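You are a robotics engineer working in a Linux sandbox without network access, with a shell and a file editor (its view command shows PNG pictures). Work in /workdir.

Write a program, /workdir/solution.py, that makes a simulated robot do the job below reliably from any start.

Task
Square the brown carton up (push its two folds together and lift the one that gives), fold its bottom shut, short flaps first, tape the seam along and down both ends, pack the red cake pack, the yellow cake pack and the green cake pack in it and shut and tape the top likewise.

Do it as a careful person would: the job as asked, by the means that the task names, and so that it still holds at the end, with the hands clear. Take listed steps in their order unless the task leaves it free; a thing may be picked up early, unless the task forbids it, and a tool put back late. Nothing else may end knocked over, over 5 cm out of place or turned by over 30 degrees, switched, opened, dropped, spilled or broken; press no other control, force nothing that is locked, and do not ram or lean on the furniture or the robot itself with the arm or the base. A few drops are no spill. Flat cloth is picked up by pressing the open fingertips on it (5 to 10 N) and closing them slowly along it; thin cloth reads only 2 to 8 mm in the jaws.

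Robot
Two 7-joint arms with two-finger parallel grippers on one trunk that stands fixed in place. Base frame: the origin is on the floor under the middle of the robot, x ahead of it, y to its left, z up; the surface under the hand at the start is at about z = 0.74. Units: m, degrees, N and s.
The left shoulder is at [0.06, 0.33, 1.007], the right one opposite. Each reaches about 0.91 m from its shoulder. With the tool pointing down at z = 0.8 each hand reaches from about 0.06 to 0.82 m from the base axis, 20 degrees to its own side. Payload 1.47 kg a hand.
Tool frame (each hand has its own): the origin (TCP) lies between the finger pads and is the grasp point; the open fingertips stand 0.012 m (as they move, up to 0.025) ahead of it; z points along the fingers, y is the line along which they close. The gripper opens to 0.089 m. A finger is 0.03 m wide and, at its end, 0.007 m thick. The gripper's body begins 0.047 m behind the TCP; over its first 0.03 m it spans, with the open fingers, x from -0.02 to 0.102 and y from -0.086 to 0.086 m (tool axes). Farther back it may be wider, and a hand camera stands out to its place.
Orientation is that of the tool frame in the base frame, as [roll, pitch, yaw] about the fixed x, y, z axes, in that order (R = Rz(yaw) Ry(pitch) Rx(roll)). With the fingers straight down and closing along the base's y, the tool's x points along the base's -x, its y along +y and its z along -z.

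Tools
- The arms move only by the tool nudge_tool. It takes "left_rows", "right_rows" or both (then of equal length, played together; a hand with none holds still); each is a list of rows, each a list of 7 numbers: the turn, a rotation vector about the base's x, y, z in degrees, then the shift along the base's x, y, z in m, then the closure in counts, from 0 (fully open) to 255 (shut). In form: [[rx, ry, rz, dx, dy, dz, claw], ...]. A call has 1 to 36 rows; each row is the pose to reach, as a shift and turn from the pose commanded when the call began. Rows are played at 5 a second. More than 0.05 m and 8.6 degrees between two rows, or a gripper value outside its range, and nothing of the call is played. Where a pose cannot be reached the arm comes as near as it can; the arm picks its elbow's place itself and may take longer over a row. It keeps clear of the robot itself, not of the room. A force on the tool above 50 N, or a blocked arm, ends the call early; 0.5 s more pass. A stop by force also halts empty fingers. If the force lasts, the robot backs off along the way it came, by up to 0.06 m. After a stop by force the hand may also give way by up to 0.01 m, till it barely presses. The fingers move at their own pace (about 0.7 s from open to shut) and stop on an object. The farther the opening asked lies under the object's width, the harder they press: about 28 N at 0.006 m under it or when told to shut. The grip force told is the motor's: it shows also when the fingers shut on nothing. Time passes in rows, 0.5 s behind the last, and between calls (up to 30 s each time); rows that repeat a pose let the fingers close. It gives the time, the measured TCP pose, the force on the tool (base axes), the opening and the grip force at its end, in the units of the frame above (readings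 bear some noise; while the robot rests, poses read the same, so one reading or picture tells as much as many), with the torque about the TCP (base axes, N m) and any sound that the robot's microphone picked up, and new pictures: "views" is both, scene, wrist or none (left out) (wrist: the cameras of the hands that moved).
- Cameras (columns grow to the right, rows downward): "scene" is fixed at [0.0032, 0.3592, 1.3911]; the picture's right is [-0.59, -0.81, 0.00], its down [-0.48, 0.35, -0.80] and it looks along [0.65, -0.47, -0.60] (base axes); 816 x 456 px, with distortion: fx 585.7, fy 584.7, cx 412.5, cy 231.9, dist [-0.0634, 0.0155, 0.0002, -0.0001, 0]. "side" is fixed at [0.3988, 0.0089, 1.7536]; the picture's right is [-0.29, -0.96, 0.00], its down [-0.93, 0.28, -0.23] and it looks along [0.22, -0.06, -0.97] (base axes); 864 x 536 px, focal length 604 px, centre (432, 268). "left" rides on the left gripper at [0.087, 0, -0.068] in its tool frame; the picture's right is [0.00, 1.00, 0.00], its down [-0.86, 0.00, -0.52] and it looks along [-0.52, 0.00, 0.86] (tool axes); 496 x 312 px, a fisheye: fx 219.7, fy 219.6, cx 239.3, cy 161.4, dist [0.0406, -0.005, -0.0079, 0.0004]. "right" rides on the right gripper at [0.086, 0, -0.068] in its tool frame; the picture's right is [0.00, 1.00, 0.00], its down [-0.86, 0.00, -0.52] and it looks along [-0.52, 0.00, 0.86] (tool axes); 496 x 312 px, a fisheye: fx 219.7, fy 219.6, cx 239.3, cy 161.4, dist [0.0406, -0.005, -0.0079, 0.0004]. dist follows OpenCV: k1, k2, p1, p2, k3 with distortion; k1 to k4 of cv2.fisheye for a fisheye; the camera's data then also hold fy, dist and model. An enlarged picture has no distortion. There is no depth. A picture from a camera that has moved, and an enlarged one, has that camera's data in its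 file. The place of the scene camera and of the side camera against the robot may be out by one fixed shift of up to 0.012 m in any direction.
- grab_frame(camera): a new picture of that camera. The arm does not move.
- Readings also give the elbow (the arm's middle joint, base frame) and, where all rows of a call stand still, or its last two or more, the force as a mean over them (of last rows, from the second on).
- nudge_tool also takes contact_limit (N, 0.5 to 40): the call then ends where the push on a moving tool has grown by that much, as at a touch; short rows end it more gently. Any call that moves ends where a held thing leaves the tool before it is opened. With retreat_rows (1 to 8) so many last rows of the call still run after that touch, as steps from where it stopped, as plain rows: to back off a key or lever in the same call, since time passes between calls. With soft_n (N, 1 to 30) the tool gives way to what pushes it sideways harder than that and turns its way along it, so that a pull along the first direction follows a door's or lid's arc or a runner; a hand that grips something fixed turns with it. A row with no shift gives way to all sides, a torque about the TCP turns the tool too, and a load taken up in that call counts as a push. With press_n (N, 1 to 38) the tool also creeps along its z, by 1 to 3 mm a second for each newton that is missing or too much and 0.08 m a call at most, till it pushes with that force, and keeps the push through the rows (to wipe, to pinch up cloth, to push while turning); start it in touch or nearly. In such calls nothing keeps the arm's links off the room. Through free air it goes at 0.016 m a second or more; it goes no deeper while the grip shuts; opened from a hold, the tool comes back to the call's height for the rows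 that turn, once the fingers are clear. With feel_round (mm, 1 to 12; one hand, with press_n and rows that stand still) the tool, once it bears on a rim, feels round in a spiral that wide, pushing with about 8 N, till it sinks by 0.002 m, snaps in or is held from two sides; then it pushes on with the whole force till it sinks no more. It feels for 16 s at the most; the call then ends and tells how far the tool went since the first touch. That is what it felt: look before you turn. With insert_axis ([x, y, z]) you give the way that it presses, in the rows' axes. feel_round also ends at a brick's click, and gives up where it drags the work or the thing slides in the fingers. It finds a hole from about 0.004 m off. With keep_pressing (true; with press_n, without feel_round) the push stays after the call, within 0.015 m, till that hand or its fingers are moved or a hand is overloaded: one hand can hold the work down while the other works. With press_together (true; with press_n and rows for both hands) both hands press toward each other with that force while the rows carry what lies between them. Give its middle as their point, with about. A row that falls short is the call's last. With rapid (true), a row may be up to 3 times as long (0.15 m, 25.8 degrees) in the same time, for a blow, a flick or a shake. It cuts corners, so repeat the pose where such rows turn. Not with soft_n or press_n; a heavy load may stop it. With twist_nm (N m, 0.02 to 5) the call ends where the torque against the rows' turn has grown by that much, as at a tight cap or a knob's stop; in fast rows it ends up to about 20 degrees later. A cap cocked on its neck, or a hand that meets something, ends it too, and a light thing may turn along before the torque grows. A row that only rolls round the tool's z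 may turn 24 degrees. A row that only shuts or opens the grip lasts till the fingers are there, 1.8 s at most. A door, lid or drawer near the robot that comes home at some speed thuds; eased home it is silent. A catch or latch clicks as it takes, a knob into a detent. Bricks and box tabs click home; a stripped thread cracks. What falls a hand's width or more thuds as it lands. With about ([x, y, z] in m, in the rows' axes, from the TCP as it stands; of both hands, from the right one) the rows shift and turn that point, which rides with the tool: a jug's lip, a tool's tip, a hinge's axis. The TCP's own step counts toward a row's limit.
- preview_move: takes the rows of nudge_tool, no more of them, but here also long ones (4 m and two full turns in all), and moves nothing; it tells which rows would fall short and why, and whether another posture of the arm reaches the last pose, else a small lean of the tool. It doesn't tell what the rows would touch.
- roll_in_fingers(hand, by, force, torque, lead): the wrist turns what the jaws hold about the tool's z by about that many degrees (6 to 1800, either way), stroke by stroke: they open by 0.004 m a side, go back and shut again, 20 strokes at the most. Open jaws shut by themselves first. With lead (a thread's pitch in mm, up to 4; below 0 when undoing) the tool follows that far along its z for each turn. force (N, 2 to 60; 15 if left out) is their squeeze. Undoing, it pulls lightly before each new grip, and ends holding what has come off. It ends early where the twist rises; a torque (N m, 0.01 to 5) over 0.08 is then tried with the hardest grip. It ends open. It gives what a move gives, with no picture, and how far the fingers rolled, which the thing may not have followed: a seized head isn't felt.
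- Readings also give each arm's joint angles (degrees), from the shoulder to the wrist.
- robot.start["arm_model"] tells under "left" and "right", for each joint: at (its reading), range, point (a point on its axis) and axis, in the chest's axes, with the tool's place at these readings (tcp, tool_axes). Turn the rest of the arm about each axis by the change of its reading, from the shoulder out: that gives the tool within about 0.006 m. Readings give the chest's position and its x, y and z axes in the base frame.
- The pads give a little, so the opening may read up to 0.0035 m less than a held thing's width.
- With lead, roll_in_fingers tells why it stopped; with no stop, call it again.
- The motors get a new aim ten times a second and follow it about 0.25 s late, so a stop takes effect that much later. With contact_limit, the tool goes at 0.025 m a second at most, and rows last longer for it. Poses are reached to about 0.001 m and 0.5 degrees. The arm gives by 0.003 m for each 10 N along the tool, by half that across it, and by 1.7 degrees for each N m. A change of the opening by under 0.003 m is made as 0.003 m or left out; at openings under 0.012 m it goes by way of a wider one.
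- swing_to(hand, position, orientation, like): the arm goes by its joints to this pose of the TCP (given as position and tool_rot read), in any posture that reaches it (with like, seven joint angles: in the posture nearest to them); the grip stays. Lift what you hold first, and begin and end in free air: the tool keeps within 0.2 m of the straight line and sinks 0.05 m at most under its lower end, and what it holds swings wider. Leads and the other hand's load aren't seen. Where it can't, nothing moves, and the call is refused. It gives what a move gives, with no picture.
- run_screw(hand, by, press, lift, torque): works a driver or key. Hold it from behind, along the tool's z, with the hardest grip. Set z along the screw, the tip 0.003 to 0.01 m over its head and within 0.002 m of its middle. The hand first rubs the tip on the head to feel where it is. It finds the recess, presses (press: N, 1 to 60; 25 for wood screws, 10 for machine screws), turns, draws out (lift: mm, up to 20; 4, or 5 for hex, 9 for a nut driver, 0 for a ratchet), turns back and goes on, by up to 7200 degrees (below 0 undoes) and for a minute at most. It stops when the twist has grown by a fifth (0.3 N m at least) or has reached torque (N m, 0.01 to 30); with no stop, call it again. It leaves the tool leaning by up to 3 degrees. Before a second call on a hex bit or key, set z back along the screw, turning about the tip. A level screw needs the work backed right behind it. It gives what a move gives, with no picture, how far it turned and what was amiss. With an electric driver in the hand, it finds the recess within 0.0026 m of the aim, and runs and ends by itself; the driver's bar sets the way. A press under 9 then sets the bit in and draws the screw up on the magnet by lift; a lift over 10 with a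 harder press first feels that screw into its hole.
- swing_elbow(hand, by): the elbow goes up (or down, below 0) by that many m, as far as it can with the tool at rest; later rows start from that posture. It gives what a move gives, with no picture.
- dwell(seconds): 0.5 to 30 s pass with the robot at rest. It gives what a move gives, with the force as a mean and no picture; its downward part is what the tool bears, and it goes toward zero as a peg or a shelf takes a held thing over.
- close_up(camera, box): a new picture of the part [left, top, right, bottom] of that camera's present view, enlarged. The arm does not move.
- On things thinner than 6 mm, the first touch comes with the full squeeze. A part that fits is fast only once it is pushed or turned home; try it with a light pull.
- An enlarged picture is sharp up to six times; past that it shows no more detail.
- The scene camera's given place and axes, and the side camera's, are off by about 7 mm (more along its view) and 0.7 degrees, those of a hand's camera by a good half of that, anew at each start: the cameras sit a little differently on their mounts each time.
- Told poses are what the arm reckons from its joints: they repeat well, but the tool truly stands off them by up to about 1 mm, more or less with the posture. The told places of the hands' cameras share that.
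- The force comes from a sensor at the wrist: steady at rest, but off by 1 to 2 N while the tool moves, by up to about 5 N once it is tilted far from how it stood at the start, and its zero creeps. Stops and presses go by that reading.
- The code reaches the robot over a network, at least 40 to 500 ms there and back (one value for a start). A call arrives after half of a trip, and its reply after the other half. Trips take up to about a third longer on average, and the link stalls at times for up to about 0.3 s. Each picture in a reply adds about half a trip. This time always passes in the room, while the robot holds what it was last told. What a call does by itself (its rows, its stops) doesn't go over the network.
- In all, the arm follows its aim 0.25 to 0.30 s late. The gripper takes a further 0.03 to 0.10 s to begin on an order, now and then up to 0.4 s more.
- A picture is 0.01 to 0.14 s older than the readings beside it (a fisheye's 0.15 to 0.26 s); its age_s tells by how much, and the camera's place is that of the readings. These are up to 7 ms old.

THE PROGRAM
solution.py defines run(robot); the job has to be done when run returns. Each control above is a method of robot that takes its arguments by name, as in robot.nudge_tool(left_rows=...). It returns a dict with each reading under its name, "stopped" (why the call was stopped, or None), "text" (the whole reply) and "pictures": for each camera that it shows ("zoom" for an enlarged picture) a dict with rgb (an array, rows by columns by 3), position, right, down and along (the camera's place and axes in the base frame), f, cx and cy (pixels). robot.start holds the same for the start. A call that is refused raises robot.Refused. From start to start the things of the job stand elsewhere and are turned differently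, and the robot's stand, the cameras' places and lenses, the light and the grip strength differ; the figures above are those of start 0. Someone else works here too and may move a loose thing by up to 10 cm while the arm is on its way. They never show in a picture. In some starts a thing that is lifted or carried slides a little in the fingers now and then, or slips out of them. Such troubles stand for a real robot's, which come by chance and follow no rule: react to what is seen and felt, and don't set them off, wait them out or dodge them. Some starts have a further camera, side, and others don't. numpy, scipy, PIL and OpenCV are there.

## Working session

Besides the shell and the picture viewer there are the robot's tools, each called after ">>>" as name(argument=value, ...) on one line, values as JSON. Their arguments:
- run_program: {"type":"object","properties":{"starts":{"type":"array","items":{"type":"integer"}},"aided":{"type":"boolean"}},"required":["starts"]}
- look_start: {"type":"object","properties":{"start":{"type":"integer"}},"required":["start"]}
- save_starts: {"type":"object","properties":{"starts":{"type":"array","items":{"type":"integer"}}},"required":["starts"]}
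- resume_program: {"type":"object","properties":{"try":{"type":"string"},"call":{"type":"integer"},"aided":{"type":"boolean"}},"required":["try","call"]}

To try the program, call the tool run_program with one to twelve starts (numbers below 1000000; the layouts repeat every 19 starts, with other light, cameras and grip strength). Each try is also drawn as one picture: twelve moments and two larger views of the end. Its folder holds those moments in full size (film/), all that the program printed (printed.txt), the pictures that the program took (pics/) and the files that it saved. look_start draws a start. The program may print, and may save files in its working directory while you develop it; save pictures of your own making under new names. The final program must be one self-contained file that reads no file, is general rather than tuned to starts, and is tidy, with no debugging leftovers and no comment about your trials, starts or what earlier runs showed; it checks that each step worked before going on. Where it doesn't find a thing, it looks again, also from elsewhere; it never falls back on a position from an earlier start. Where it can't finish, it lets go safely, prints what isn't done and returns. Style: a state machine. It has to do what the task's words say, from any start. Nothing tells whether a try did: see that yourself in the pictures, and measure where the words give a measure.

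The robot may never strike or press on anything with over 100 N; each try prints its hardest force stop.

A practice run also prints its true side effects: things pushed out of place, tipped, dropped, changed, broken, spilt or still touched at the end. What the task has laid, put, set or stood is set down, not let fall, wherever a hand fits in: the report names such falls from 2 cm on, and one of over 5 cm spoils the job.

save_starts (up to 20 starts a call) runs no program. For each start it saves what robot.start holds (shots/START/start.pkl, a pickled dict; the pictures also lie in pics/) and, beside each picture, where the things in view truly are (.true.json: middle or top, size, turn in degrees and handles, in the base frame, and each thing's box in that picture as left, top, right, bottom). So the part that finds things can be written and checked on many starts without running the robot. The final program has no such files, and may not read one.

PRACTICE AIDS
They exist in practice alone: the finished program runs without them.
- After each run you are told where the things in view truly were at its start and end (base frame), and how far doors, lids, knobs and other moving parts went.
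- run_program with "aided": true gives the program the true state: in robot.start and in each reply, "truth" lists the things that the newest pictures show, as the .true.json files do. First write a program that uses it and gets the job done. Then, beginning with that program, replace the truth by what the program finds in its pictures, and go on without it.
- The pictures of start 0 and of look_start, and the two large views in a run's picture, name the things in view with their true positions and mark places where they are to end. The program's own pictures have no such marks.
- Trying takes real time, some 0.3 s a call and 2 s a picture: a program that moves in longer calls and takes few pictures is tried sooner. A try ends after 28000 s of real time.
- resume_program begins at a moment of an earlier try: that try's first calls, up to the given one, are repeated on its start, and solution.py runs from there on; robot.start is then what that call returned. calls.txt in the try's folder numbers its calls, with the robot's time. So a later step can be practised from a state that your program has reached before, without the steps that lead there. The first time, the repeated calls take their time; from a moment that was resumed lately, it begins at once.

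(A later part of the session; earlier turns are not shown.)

View /workdir/v/a.png

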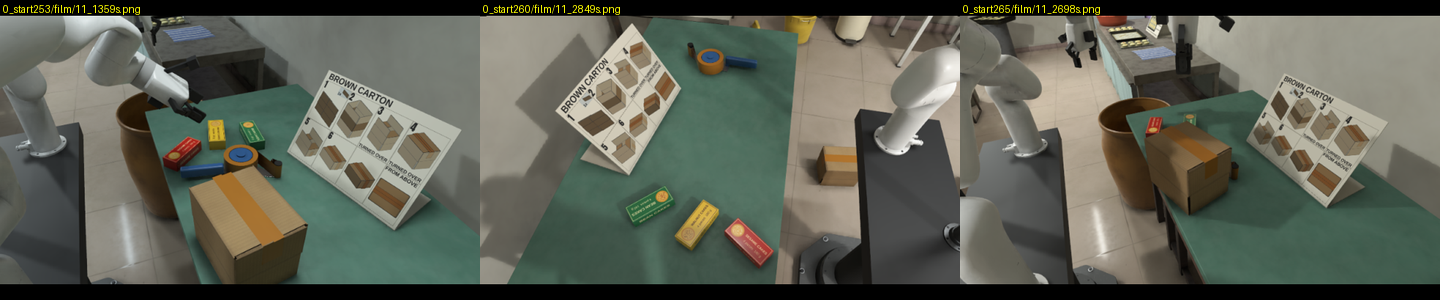

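```bash
cd /workdir && md5sum solution.py solution_064.py && ls && ls dev && wc -l dev/f_*.py
```

```text
815006b42218e5c267d30080beceddb2  solution.py
815006b42218e5c267d30080beceddb2  solution_064.py
__pycache__
cam.py
dev
dev_bak_050
dev_bak_052
dev_bak_056
dev_bak_059
dev_bak_060
dev_bak_061
dev_bak_064
dev_bak_069
ed.py
go.py
last.sh
lf.sh
lg.sh
lg2.sh
lg3.sh
mk.sh
mont.py
ov.sh
pics
runs
shots
solution.py
solution_061.py
solution_064.py
start0
trials.sh
v
ver.py
wrap.py
base0.py
c1.py
d1.py
d10.py
d11.py
d12.py
d13.py
d14.py
d2.py
d3.py
d4.py
d5.py
d6.py
d7.py
d8.py
d9.py
dry.py
drylib.py
e1.py
e10.py
e11.py
e12.py
e13.py
e14.py
e15.py
e16.py
e17.py
e18.py
e19.py
e2.py
e20.py
e21.py
e22.py
e23.py
e3.py
e4.py
e5.py
e6.py
e7.py
e8.py
e9.py
explain.py
f_arm.py
f_dbg.py
f_eyes.py
f_hands.py
f_head.py
f_job.py
falls.py
fold.py
g1.py
g10.py
g11.py
g12.py
g13.py
g14.py
g15.py
g16.py
g17.py
g18.py
g2.py
g3.py
g4.py
g5.py
g6.py
g7.py
g8.py
g9.py
gun.py
hangs.py
kin.py
lay.py
p0.py
p1.py
p2.py
room.py
s1.py
s2.py
s3.py
scan1.py
sq.py
t0.py
t1.py
t2.py
t3.py
t4.py
t5.py
t6.py
v1.py
v2.py
v3.py
v4.py
vw.py
x1.py
x2.py
x7.py
x_drop.py
xs.py
   110 dev/f_arm.py
   140 dev/f_dbg.py
   610 dev/f_eyes.py
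   349 dev/f_hands.py
   146 dev/f_head.py
  1173 dev/f_job.py
  2528 total
```

```bash
cd /workdir && sed -n 1,420p dev/f_job.py
```

```text
# ---------------------------------------------------------------------------------------------- the job

def flap_pose(carton, flap, angle, R, claw, face=1, aside=0.0, radius=0.062):
    """The pose with the fingertips on a flap's outer (1) or inner face (-1), when it is folded in by that angle."""
    hinge, inward = carton.hinge(flap)
    up, normal = Z * cos(angle) + inward * sin(angle), face * (Z * sin(angle) - inward * cos(angle))
    return tips_on(hinge + aside * carton.level_axes()[0] + radius * up + normal * BOARD / 2, normal, R, claw)


def footprints(places, length, width, counts=(7, 5)):
    """Points all over a rectangle (from and to, along its own x and y), for each place x, y, yaw of it."""
    u, v = (a.ravel() for a in np.meshgrid(np.linspace(*length, counts[0]), np.linspace(*width, counts[1])))
    x, y, yaw = np.asarray(places, float).T[..., None]
    return np.stack([x + u * cos(yaw) - v * sin(yaw), y + u * sin(yaw) + v * cos(yaw), TABLE + 0.01 + 0 * (x + u)], -1)


class Seam:
    """The way of the gun's roller: up the right wall of a shut carton, along its top and down its left wall.

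    A station on it is how far ahead of the top's middle the roller is, how high over it, and the gun's rake."""
    WALL, TAIL, FORCE = LENGTH / 2 + BOARD + Gun.ROLLER_RADIUS, 0.052, 6.5

    def __init__(self, carton, gun, first_rake):
        self.gun, self.ahead = gun, -carton.level_axes()[0]
        self.top = carton.middle() + (LONG_HINGE + BOARD / 2) * Z
        self.up = [(-self.WALL, z, first_rake) for z in (-self.TAIL, -0.005)]
        self.over = [(s, Gun.ROLLER_RADIUS, np.interp(s, [-0.104, 0.104], [first_rake, 43]))
                     for s in (-0.104, -0.07, -0.035, 0.01, 0.06, 0.104)]
        self.down = [(self.WALL, z, 43) for z in (-0.009, -self.TAIL)]

    def point(self, s, z):
        return self.top + s * self.ahead + z * Z

    def pose(self, station, ahead=0.0, up=0.0):
        """The pose of the hand that has the roller at a station, or that far off it."""
        s, z, rake = station
        axes = np.column_stack([-self.ahead * cos(rake) - Z * sin(rake), Z * cos(rake) - self.ahead * sin(rake),
                                np.cross(Z, self.ahead)])
        return self.gun.hand_for(axes, self.point(s + ahead, z + up) - axes @ Gun.ROLLER)

    def give(self, station, inward):
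        """How far the roller yields to one newton, most of it by twisting the wrist."""
        lever = np.cross(self.point(*station[:2]) - self.pose(station).p, inward)
        return 0.0003 + 0.03 * lever @ lever

    def route(self):
        return [self.pose(self.up[0], -0.05, 0.01), self.pose(self.up[0], -0.02),
                *map(self.pose, self.up + self.over + self.down),
                self.pose(self.down[1], 0.02, 0.04), self.pose(self.down[1], 0.025, 0.1)]


class Job:
    """The state machine. Each state does one step, checks it, and names the next state."""
    TRIES, VISITS = 6, 30
    DIP = 62  # how steeply the gun hangs from its handle's end
    SLAB = box([0.5, 0, TABLE / 2], EYE, [1.6, 2.4, TABLE])
    NOWHERE = (-3, 0, -90)

    def __init__(self, robot):
        self.hands = Hands(robot)
        self.cameras = {h: Camera() for h in HANDS}
        self.carton = Carton(False, False, *self.NOWHERE, 2, give=(0, 0))
        self.packs = [Pack(colour, *self.NOWHERE) for colour in PACKS]
        self.gun, self.leaflet, self.table = Gun(*self.NOWHERE), Leaflet(*self.NOWHERE), None
        self.held = None  # what a hand carries
        self.slipped = None  # what has left the jaws and has yet to be seen to
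        self.home = None  # the pose from which the last thing was taken
        self.former = []  # the carton as it was before a turn that may have failed
        self.packed = {}  # for each colour in the carton, how far to the right of the middle that pack lies
        self.flawed = []  # the ends on which tape is not seen all along its way, even after more strips
        self.ends_taped, self.count = 0, collections.Counter()

    def run(self, state='survey'):
        visits, troubles = collections.Counter(), collections.Counter()
        while state != 'done':
            visits[state] += 1
            if visits[state] > self.VISITS or max(troubles.values(), default=0) >= self.TRIES:
                self.give_up()
                break
            try:
                state = getattr(self, state)()
            except Exception as trouble:  # a failed check, a refused call, or a reckoning that broke down
                print(f'{state}: {trouble}')
                troubles[state, self.ends_taped, len(self.packed)] += 1
                self.hands.effort = 1 + max(troubles.values()) // 2
                state = 'survey' if state == 'survey' else 'recover'
        self.report()

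    def report(self):
        """Tell what is not done."""
        steps = {'squaring the carton up': self.carton.numbers[3] > 80,
                 'shutting and taping its bottom': self.ends_taped,
                 **{f'packing the {pack.name}': pack.colour in self.packed for pack in self.packs},
                 'shutting and taping its top': self.ends_taped == 2,
                 **{f'taping its {end} without a gap': False for end in self.flawed},
                 'putting down what is held': not self.held, 'seeing to what has slipped': not self.slipped}
        left = ', '.join(step for step, done in steps.items() if not done)
        print(f'Not done: {left}.' if left else 'The carton is packed, and taped at both ends.')

    # ------------------------------------------------------------------------------------------ after a trouble

    def withdraw(self):
        """Lift both hands clear. Jaws that have closed on what they are not to carry let go of it first."""
        hands, ways = self.hands, {}
        clear = corners(self.carton.bulk())[:, 2].max() + 0.05
        if self.held and not self.gripping():
            self.slipped, self.held.tool = self.held.thing, hands.pose(self.held.hand)
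            self.unload(*self.held.pose())
        for hand in HANDS:
            if hands.squeezes(hand) and not len(hands.load[hand]):
                hands.grip(hand, claw_for(hands.width(hand) + 0.02))
            balls, aim = hands.balls(hand), hands.aim[hand]
            rise = clear - (balls[:, 2] - balls[:, 3]).min()
            if rise > 0:
                ways[hand] = [shifted(aim, z * Z - 0.015 * aim.R[:, 2]) for z in (0, rise)]
        if ways:
            with contextlib.suppress(Trouble):
                hands.move(0.06, **ways)

    def recover(self):
        """Draw back, and put down what is held."""
        self.withdraw()
        if self.held:
            self.put_back()
        return 'find_gun' if self.slipped is self.gun else 'find_pack' if self.slipped else 'take_stock'

    def find_pack(self):
        self.look(self.carton, tilts=(0, 8))
        self.look(self.slipped, any_shape=True)
        self.note_pack(self.slipped)
        self.slipped = None
        return 'take_stock'

    def find_gun(self):
        """Look from several sides how the gun lies after a fall, and whether it is back in its place."""
        gun, views = self.gun, []
        inward = unit((self.hands.arms['right'].shoulder - gun.middle()) * [1, 1, 0])
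        sides = ((50, 80), (110, 130), (165, 195), (-70, -100), (0, 25))
        for (farthest, away), bearings in itertools.product(((0.6, 0.42), (0.45, 0.5)), sides):
            target = gun.middle() + inward * shortfall(farthest, self.reach('right', gun.middle()))
            with contextlib.suppress(NoWay):
                self.watch(away, (0, 15, 30), right=(target, bearings))
                views += self.views('right')
                if len(views) >= 3 and (sighting := gun.fallen(views, self.others(gun))):
                    break
        else:
            raise Trouble('the tape gun is not to be seen')
        self.count['misses'] = 0 if sighting.apart_from(gun) else self.count['misses'] + 1
        gun.become(sighting)
        self.notice(views, gun)
        (axes, origin), (home_axes, home) = gun.pose(), self.home
        if np.linalg.norm(origin - home) < 0.022 and Rotation.from_matrix(axes.T @ home_axes).magnitude() < 0.25:
            gun.become(Gun(*gun.numbers[:3]))
            self.slipped, self.count['misses'] = None, 0
            return 'take_stock'
        if self.count['misses'] % 3 == 2:
            return 'slide_gun'
        return 'topple_gun' if abs(axes[2, 2]) < abs(axes[2, 1]) else 'fetch_gun'

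    def topple_gun(self):
        """Take a gun that stands on edge by its roll, and tip it over: onto its side plate, if there is room there."""
        hands, gun, (axes, origin) = self.hands, self.gun, self.gun.pose()
        hub = origin + axes @ Gun.ROLL

        def make(face, pitch, side):
            out = face * axes[:, 2]
            line = unit(np.cross(Z, out))
            upright = turn(out, pitch) @ frame(np.cross(line, out), side * line)
            tipped = turn(line, 45 + np.degrees(np.arcsin(out[2]))) @ upright
            return [Pose(hub - back * R[:, 2] + rise * Z, R, 0) for R, back, rise in (
                (upright, 0.14, 0), (upright, 0.09, 0), (upright, 0.035, 0), (upright, 0.035, 0.01),
                (tipped, 0.035, 0.006), (tipped, 0.12, 0.02))]

        def merit(hand, way):
            landing = hub + 0.08 * way.option[0] * axes[:, 2] - 0.02 * Z
            return (way.score - 0.4 * way.option[0] - 100 * shortfall(inside(landing, self.table), 0.05)
                    - 40 * shortfall(distance(landing, self.others(gun)), 0.03) + (hand == self.hand_at(gun)))

        options = list(itertools.product((-1, 1), (0, -15, 15, -30, 30, -45, 45), (-1, 1)))
        ways = [(hand, way) for hand in HANDS
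                for way in hands.plans(hand, options, make, self.room(gun), [gun.boxes()] * 3 + [()] * 3)]
        if not ways:
            return 'slide_gun'
        hand, way = max(ways, key=lambda choice: merit(*choice))
        self.seize(hand, gun, way, 255)
        require(hands.squeezes(hand), 'the roll is not between the jaws')
        hands.move(0.02, touch=20, **{hand: [pose._replace(claw=255) for pose in way.poses[3:5]]})
        hands.grip(hand, 0)
        hands.shift(hand, 0.015 * Z - 0.085 * hands.aim[hand].R[:, 2], 0.05)
        return 'find_gun'

    def fetch_gun(self):
        """Bring the fallen gun back to its place: level if it can be had so, else hanging from its handle's end."""
        hands, gun, (axes, origin) = self.hands, self.gun, self.gun.pose()
        if axes[2, 2] > cos(30) and self.gun_grasps():
            self.pick_up(self.firm_grip(), self.gun_grasps()[0], 255)
            self.put_back()
            return 'find_gun'
        slope = -np.degrees(np.arcsin(axes[2, 0]))
        dips = np.linspace(slope, max(slope, self.DIP), 5)

        def grip(pitch, side):
            return Held(gun, 'right', Gun.HANDLE - 0.038 * X, pitch + slope, side, 180 * (axes[2, 2] < 0), True)

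        def take(*how):
            arc = grip(*how).arc(axes, origin, dips, 50)
            return [shifted(arc[0], 0.1 * Z), shifted(arc[0], 0.05 * Z), *arc, shifted(arc[-1], 0.08 * Z)]

        def lay(*how):
            return self.way_down(grip(*how).pivoted(dips[-1] - slope), self.DIP)

        options = list(itertools.product((-25, -10, 5, 15, 30, 40), (-1, 1)))
        takes, lays = (hands.plans('right', options, make, self.room(gun), seeds=40) for make in (take, lay))
        pairs = [(one, other) for one in takes for other in lays if one.option == other.option]
        if not pairs:
            return 'slide_gun'
        way = max(pairs, key=lambda pair: pair[0].score + pair[1].score)[0]
        self.pick_up(grip(*way.option), way, 255)
        self.held = self.held.pivoted(dips[-1] - slope)
        self.feel()
        self.put_back()
        return 'find_gun'

    def slide_gun(self):
        """Slide a fallen gun that cannot be taken to where its handle is free and in reach, and toward its place."""
        gun, (axes, origin) = self.gun, self.gun.pose()
        home = footprints([(*self.home[1][:2], bearing(self.home[0][:, 0]))], *gun.outline)
        top = origin + axes @ Gun.ROLL + Z / max(abs(axes[2, 2]) / 0.027, np.hypot(*axes[:2, 2]) / 0.053)

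        def amiss(body):
            handle = body[:, 14]
            return (shortfall(0.6, self.reach('right', handle)) + 0.25 * np.linalg.norm(body - home, axis=-1).mean(1)
                    + 2 * shortfall(distance(handle, self.others(gun, *self.packs)), 0.12))

        require(self.slide(gun, amiss, top, (-70, -35, 0, 35, 70), 20, 110),
                'the tape gun can neither be taken nor slid', NoWay)
        return 'find_gun'

    def take_stock(self):
        """See what shape the carton is in, and go on from there."""
        self.look(self.carton, any_shape=True)
        carton, self.former = self.carton, []
        angle, short, long = carton.numbers[3], carton.numbers[4:6].min(), carton.numbers[6:].min()
        if not carton.standing:
            if angle < 10:
                self.carton = Carton(False, False, *carton.numbers[:3], 2, give=(0, 0))
                return 'make_room'
            return 'turn_over' if carton.is_shut() else 'square' if angle < 60 else 'true_up'
        unpacked = carton.other_end_shut and len(self.packed) < len(self.packs)
        if carton.is_shut() and not unpacked:
            return 'check_tape'
        if self.astray():
            return 'straighten'
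        return 'spread_flaps' if unpacked else 'fold_short' if short < 45 else 'fold_long' if long < 25 else 'take_gun'

    def straighten(self):
        """Set the standing carton back on its spot."""
        carton = self.carton
        self.carry(Carton(True, carton.other_end_shut, *self.work_spot(), carton.numbers[3], carton.numbers[4:]), 0)
        return 'take_stock'

    def give_up(self):
        """Let go safely."""
        for step in (self.withdraw, self.put_back, self.set_down, self.withdraw):
            try:
                if self.held or step == self.withdraw:
                    step()
            except Exception as trouble:
                print(f'letting go: {trouble}')

    # ------------------------------------------------------------------------------------------ looking

    def loose(self):
        return [thing for thing in (self.carton, *self.packs, self.gun) if not (self.held and self.held.thing is thing)]

    def others(self, *but):
        """The boxes of all that stands on the table."""
        return [b for thing in (*self.loose(), self.leaflet) if thing not in but for b in thing.bulk()]

    def room(self, *but):
        """The boxes for the arms to keep clear of."""
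        return [self.SLAB, *self.others(*but, *self.contents())]

    def park(self, hand):
        """Move an arm out of the other's way."""
        def aside(x, y, facing):
            return [Pose(np.array([x, y if hand == 'left' else -y, TABLE + 0.28]), frame(-Z, heading(facing)), 0)]

        way = self.hands.plan(hand, itertools.product((0.35, 0.45), (0.36, 0.45), range(0, 360, 45)), aside,
                              self.room(), beside=[self.hands.balls(OTHER[hand])])
        self.hands.travel(hand, way, self.room())

    def approach(self, **ways):
        """Bring the hands to where their ways begin, one after the other. An arm that is in the way steps aside."""
        def gap(hand):
            swept = ways[hand].balls[:1] if OTHER[hand] in ways else ways[hand].balls
            return ball_gap(np.vstack(swept), self.hands.balls(OTHER[hand])).min()

        order = sorted(ways, key=gap, reverse=True)
        if gap(order[0]) < 0.02:
            self.park(OTHER[order[0]])
        for hand in order:
            self.hands.travel(hand, ways[hand], self.room())

    def watch(self, away=0.38, tilts=(10, 20), **sights):
        """Bring hands' cameras to look at points, each from one of some bearings, counted round its own side."""
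        def plans(hand, target, bearings):
            def make(round_by, tilt):
                out = heading(round_by if hand == 'left' else -round_by)
                R = frame(lean(out, tilt), out)
                return [Pose(target - R @ [0.087 - away * sin(19), 0, away * cos(19) - 0.068], R, 0)]

            ways = self.hands.plans(hand, itertools.product(bearings, tilts), make, self.room())
            require(ways, f'the {hand} hand cannot get to look there', NoWay)
            return ways

        ways = {hand: plans(hand, *sight) for hand, sight in sights.items()}
        best = {hand: ways[hand][0] for hand in ways}
        self.approach(**(self.hands.pair(ways['left'], ways['right']) if len(ways) == 2 else best))

    def views(self, *hands):
        self.hands.wait(0.5)
        balls = np.vstack([self.hands.balls(h) for h in HANDS])
        return [View(self.hands.call('grab_frame', camera=h)['pictures'][h], self.cameras[h], balls) for h in hands]

    def sight(self, views, thing, reach=0.15, shapes=()):
        """The thing as these views show it best, in its own shape or one of the others."""
        fits = [locate(shape, views, self.others(thing), self.table, reach) for shape in (thing, *shapes)]
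        return max(fits, key=Thing.merit)

    def doubt(self, views, thing, sighting, margin):
        """Take a sighting back to the thing's known place, unless it fits better than there by this margin."""
        nearby = copy.copy(thing)
        nearby.spread = np.array([0.002, 0.002, 1, *thing.spread[3:]])
        adjust([nearby], views, self.others(thing), (6, 3, 3))
        if sighting.quality < nearby.quality + margin:
            sighting.numbers, sighting.quality, sighting.seen = nearby.numbers, nearby.quality, nearby.seen
        return sighting

    def notice(self, views, but):
        """Note if things other than that one are plainly somewhere else."""
        for thing in self.loose():
            if thing not in (but, self.slipped, *self.contents()):
                sighting = self.sight(views, thing)
                if sighting.found() and sighting.quality > 0.7 and sighting.apart_from(thing):
                    if self.doubt(views, thing, sighting, 0.25).apart_from(thing):
                        thing.become(sighting)

    def look(self, thing, hands=HANDS, bearings=(90, 120, 150), tilts=(10, 20), any_shape=False):
        """Find where a thing is now, if need be from other sides."""
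        for round_by, away, reach in ((bearings, 0.38, 0.15), ((40, 60, 175), 0.44, 9.0), ((100, 135), 0.52, 9.0)):
            try:
                self.watch(away, tilts, **{hand: (thing.middle(), round_by) for hand in hands})
            except NoWay:
                continue
            views = self.views(*hands)
            self.notice(views, thing)
            shapes = thing.shapes() + self.former * (thing is self.carton) if any_shape else ()
            sighting = self.sight(views, thing, reach, shapes)
            if sighting.found():
                thing.become(sighting)
                return views
        raise Trouble(f'the {thing.name} is not to be seen')

    def confirm(self, thing, *hands):
        """Make sure that a thing is still where it was when the hands set out."""
        views = self.views(*hands)
        sighting = self.doubt(views, thing, self.sight(views, thing), 0.1)
        if sighting.found() and sighting.apart_from(thing):
            thing.become(sighting)
            raise Trouble(f'the {thing.name} has moved')
        require(sighting.seen < 25 or sighting.quality > 0.35, f'the {thing.name} is not where it was')

    def survey(self):
        """Look over the table from all sides, find the things, and learn how the cameras sit on the hands."""
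        views, further = self.views(*HANDS), 0.08 * self.count['surveys']
        self.count['surveys'] += 1
        for bearings, left, right in (((80, 100), 0.12, -0.3), ((10, 30), 0.05, -0.35), ((-80, -100), 0.2, -0.5)):
            x = 0.55 + further * (bearings[0] != 10)
            self.watch(0.45, (0, 8), left=(np.array([x, left, TABLE]), bearings),
                       right=(np.array([x, right, TABLE]), bearings))
            views += self.views(*HANDS)
        self.table = self.hands.table = Plan(views).table()
        for thing in (*self.loose(), self.leaflet):
            thing.become(self.sight(views, thing, 9.0))
        adjust(self.loose(), views, self.leaflet.bulk(), (8, 5, 3, 3), list(self.cameras.values()))
        adjust([self.leaflet], views, self.others(self.leaflet))
        require(all(thing.found() for thing in self.loose()), 'not all things are found')
        return 'make_room'

    # ------------------------------------------------------------------------------------------ holding

    def gripping(self):
        hands, held = self.hands, self.held
        return hands.squeezes(held.hand) and abs(hands.width(held.hand) - held.width) < 0.005

    def unload(self, axes, origin):
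        """Note that the held thing has left the hand in this pose."""
        self.held.thing.numbers = np.array([*origin[:2], bearing(axes[:, 0]), *0 * self.held.thing.numbers[3:]])
        self.hands.load[self.held.hand], self.held = (), None

    def seize(self, hand, thing, way, claw):
        """Go down round a thing along the first three poses of a way, and close the jaws."""
        hands = self.hands
        self.approach(**{hand: way})
        self.confirm(thing, hand)
        hands.move(0.08, **{hand: way.poses[1:2]})
        touched = hands.move(0.03, touch=6, **{hand: way.poses[2:3]})
        require(not touched or np.linalg.norm(hands.aim[hand].p - way.poses[2].p) < 0.005,
                f'the fingers do not go down round the {thing.name}')
        hands.grip(hand, claw)

    def pick_up(self, held, way, claw):
        """Seize a thing, and lift it along the rest of the way."""
        hands, hand, thing = self.hands, held.hand, held.thing
        self.seize(hand, thing, way, claw)
        require(abs(hands.width(hand) - held.width) < 0.005, f'the {thing.name} is not between the jaws')
        self.held, hands.load[hand] = held, held.balls()
```

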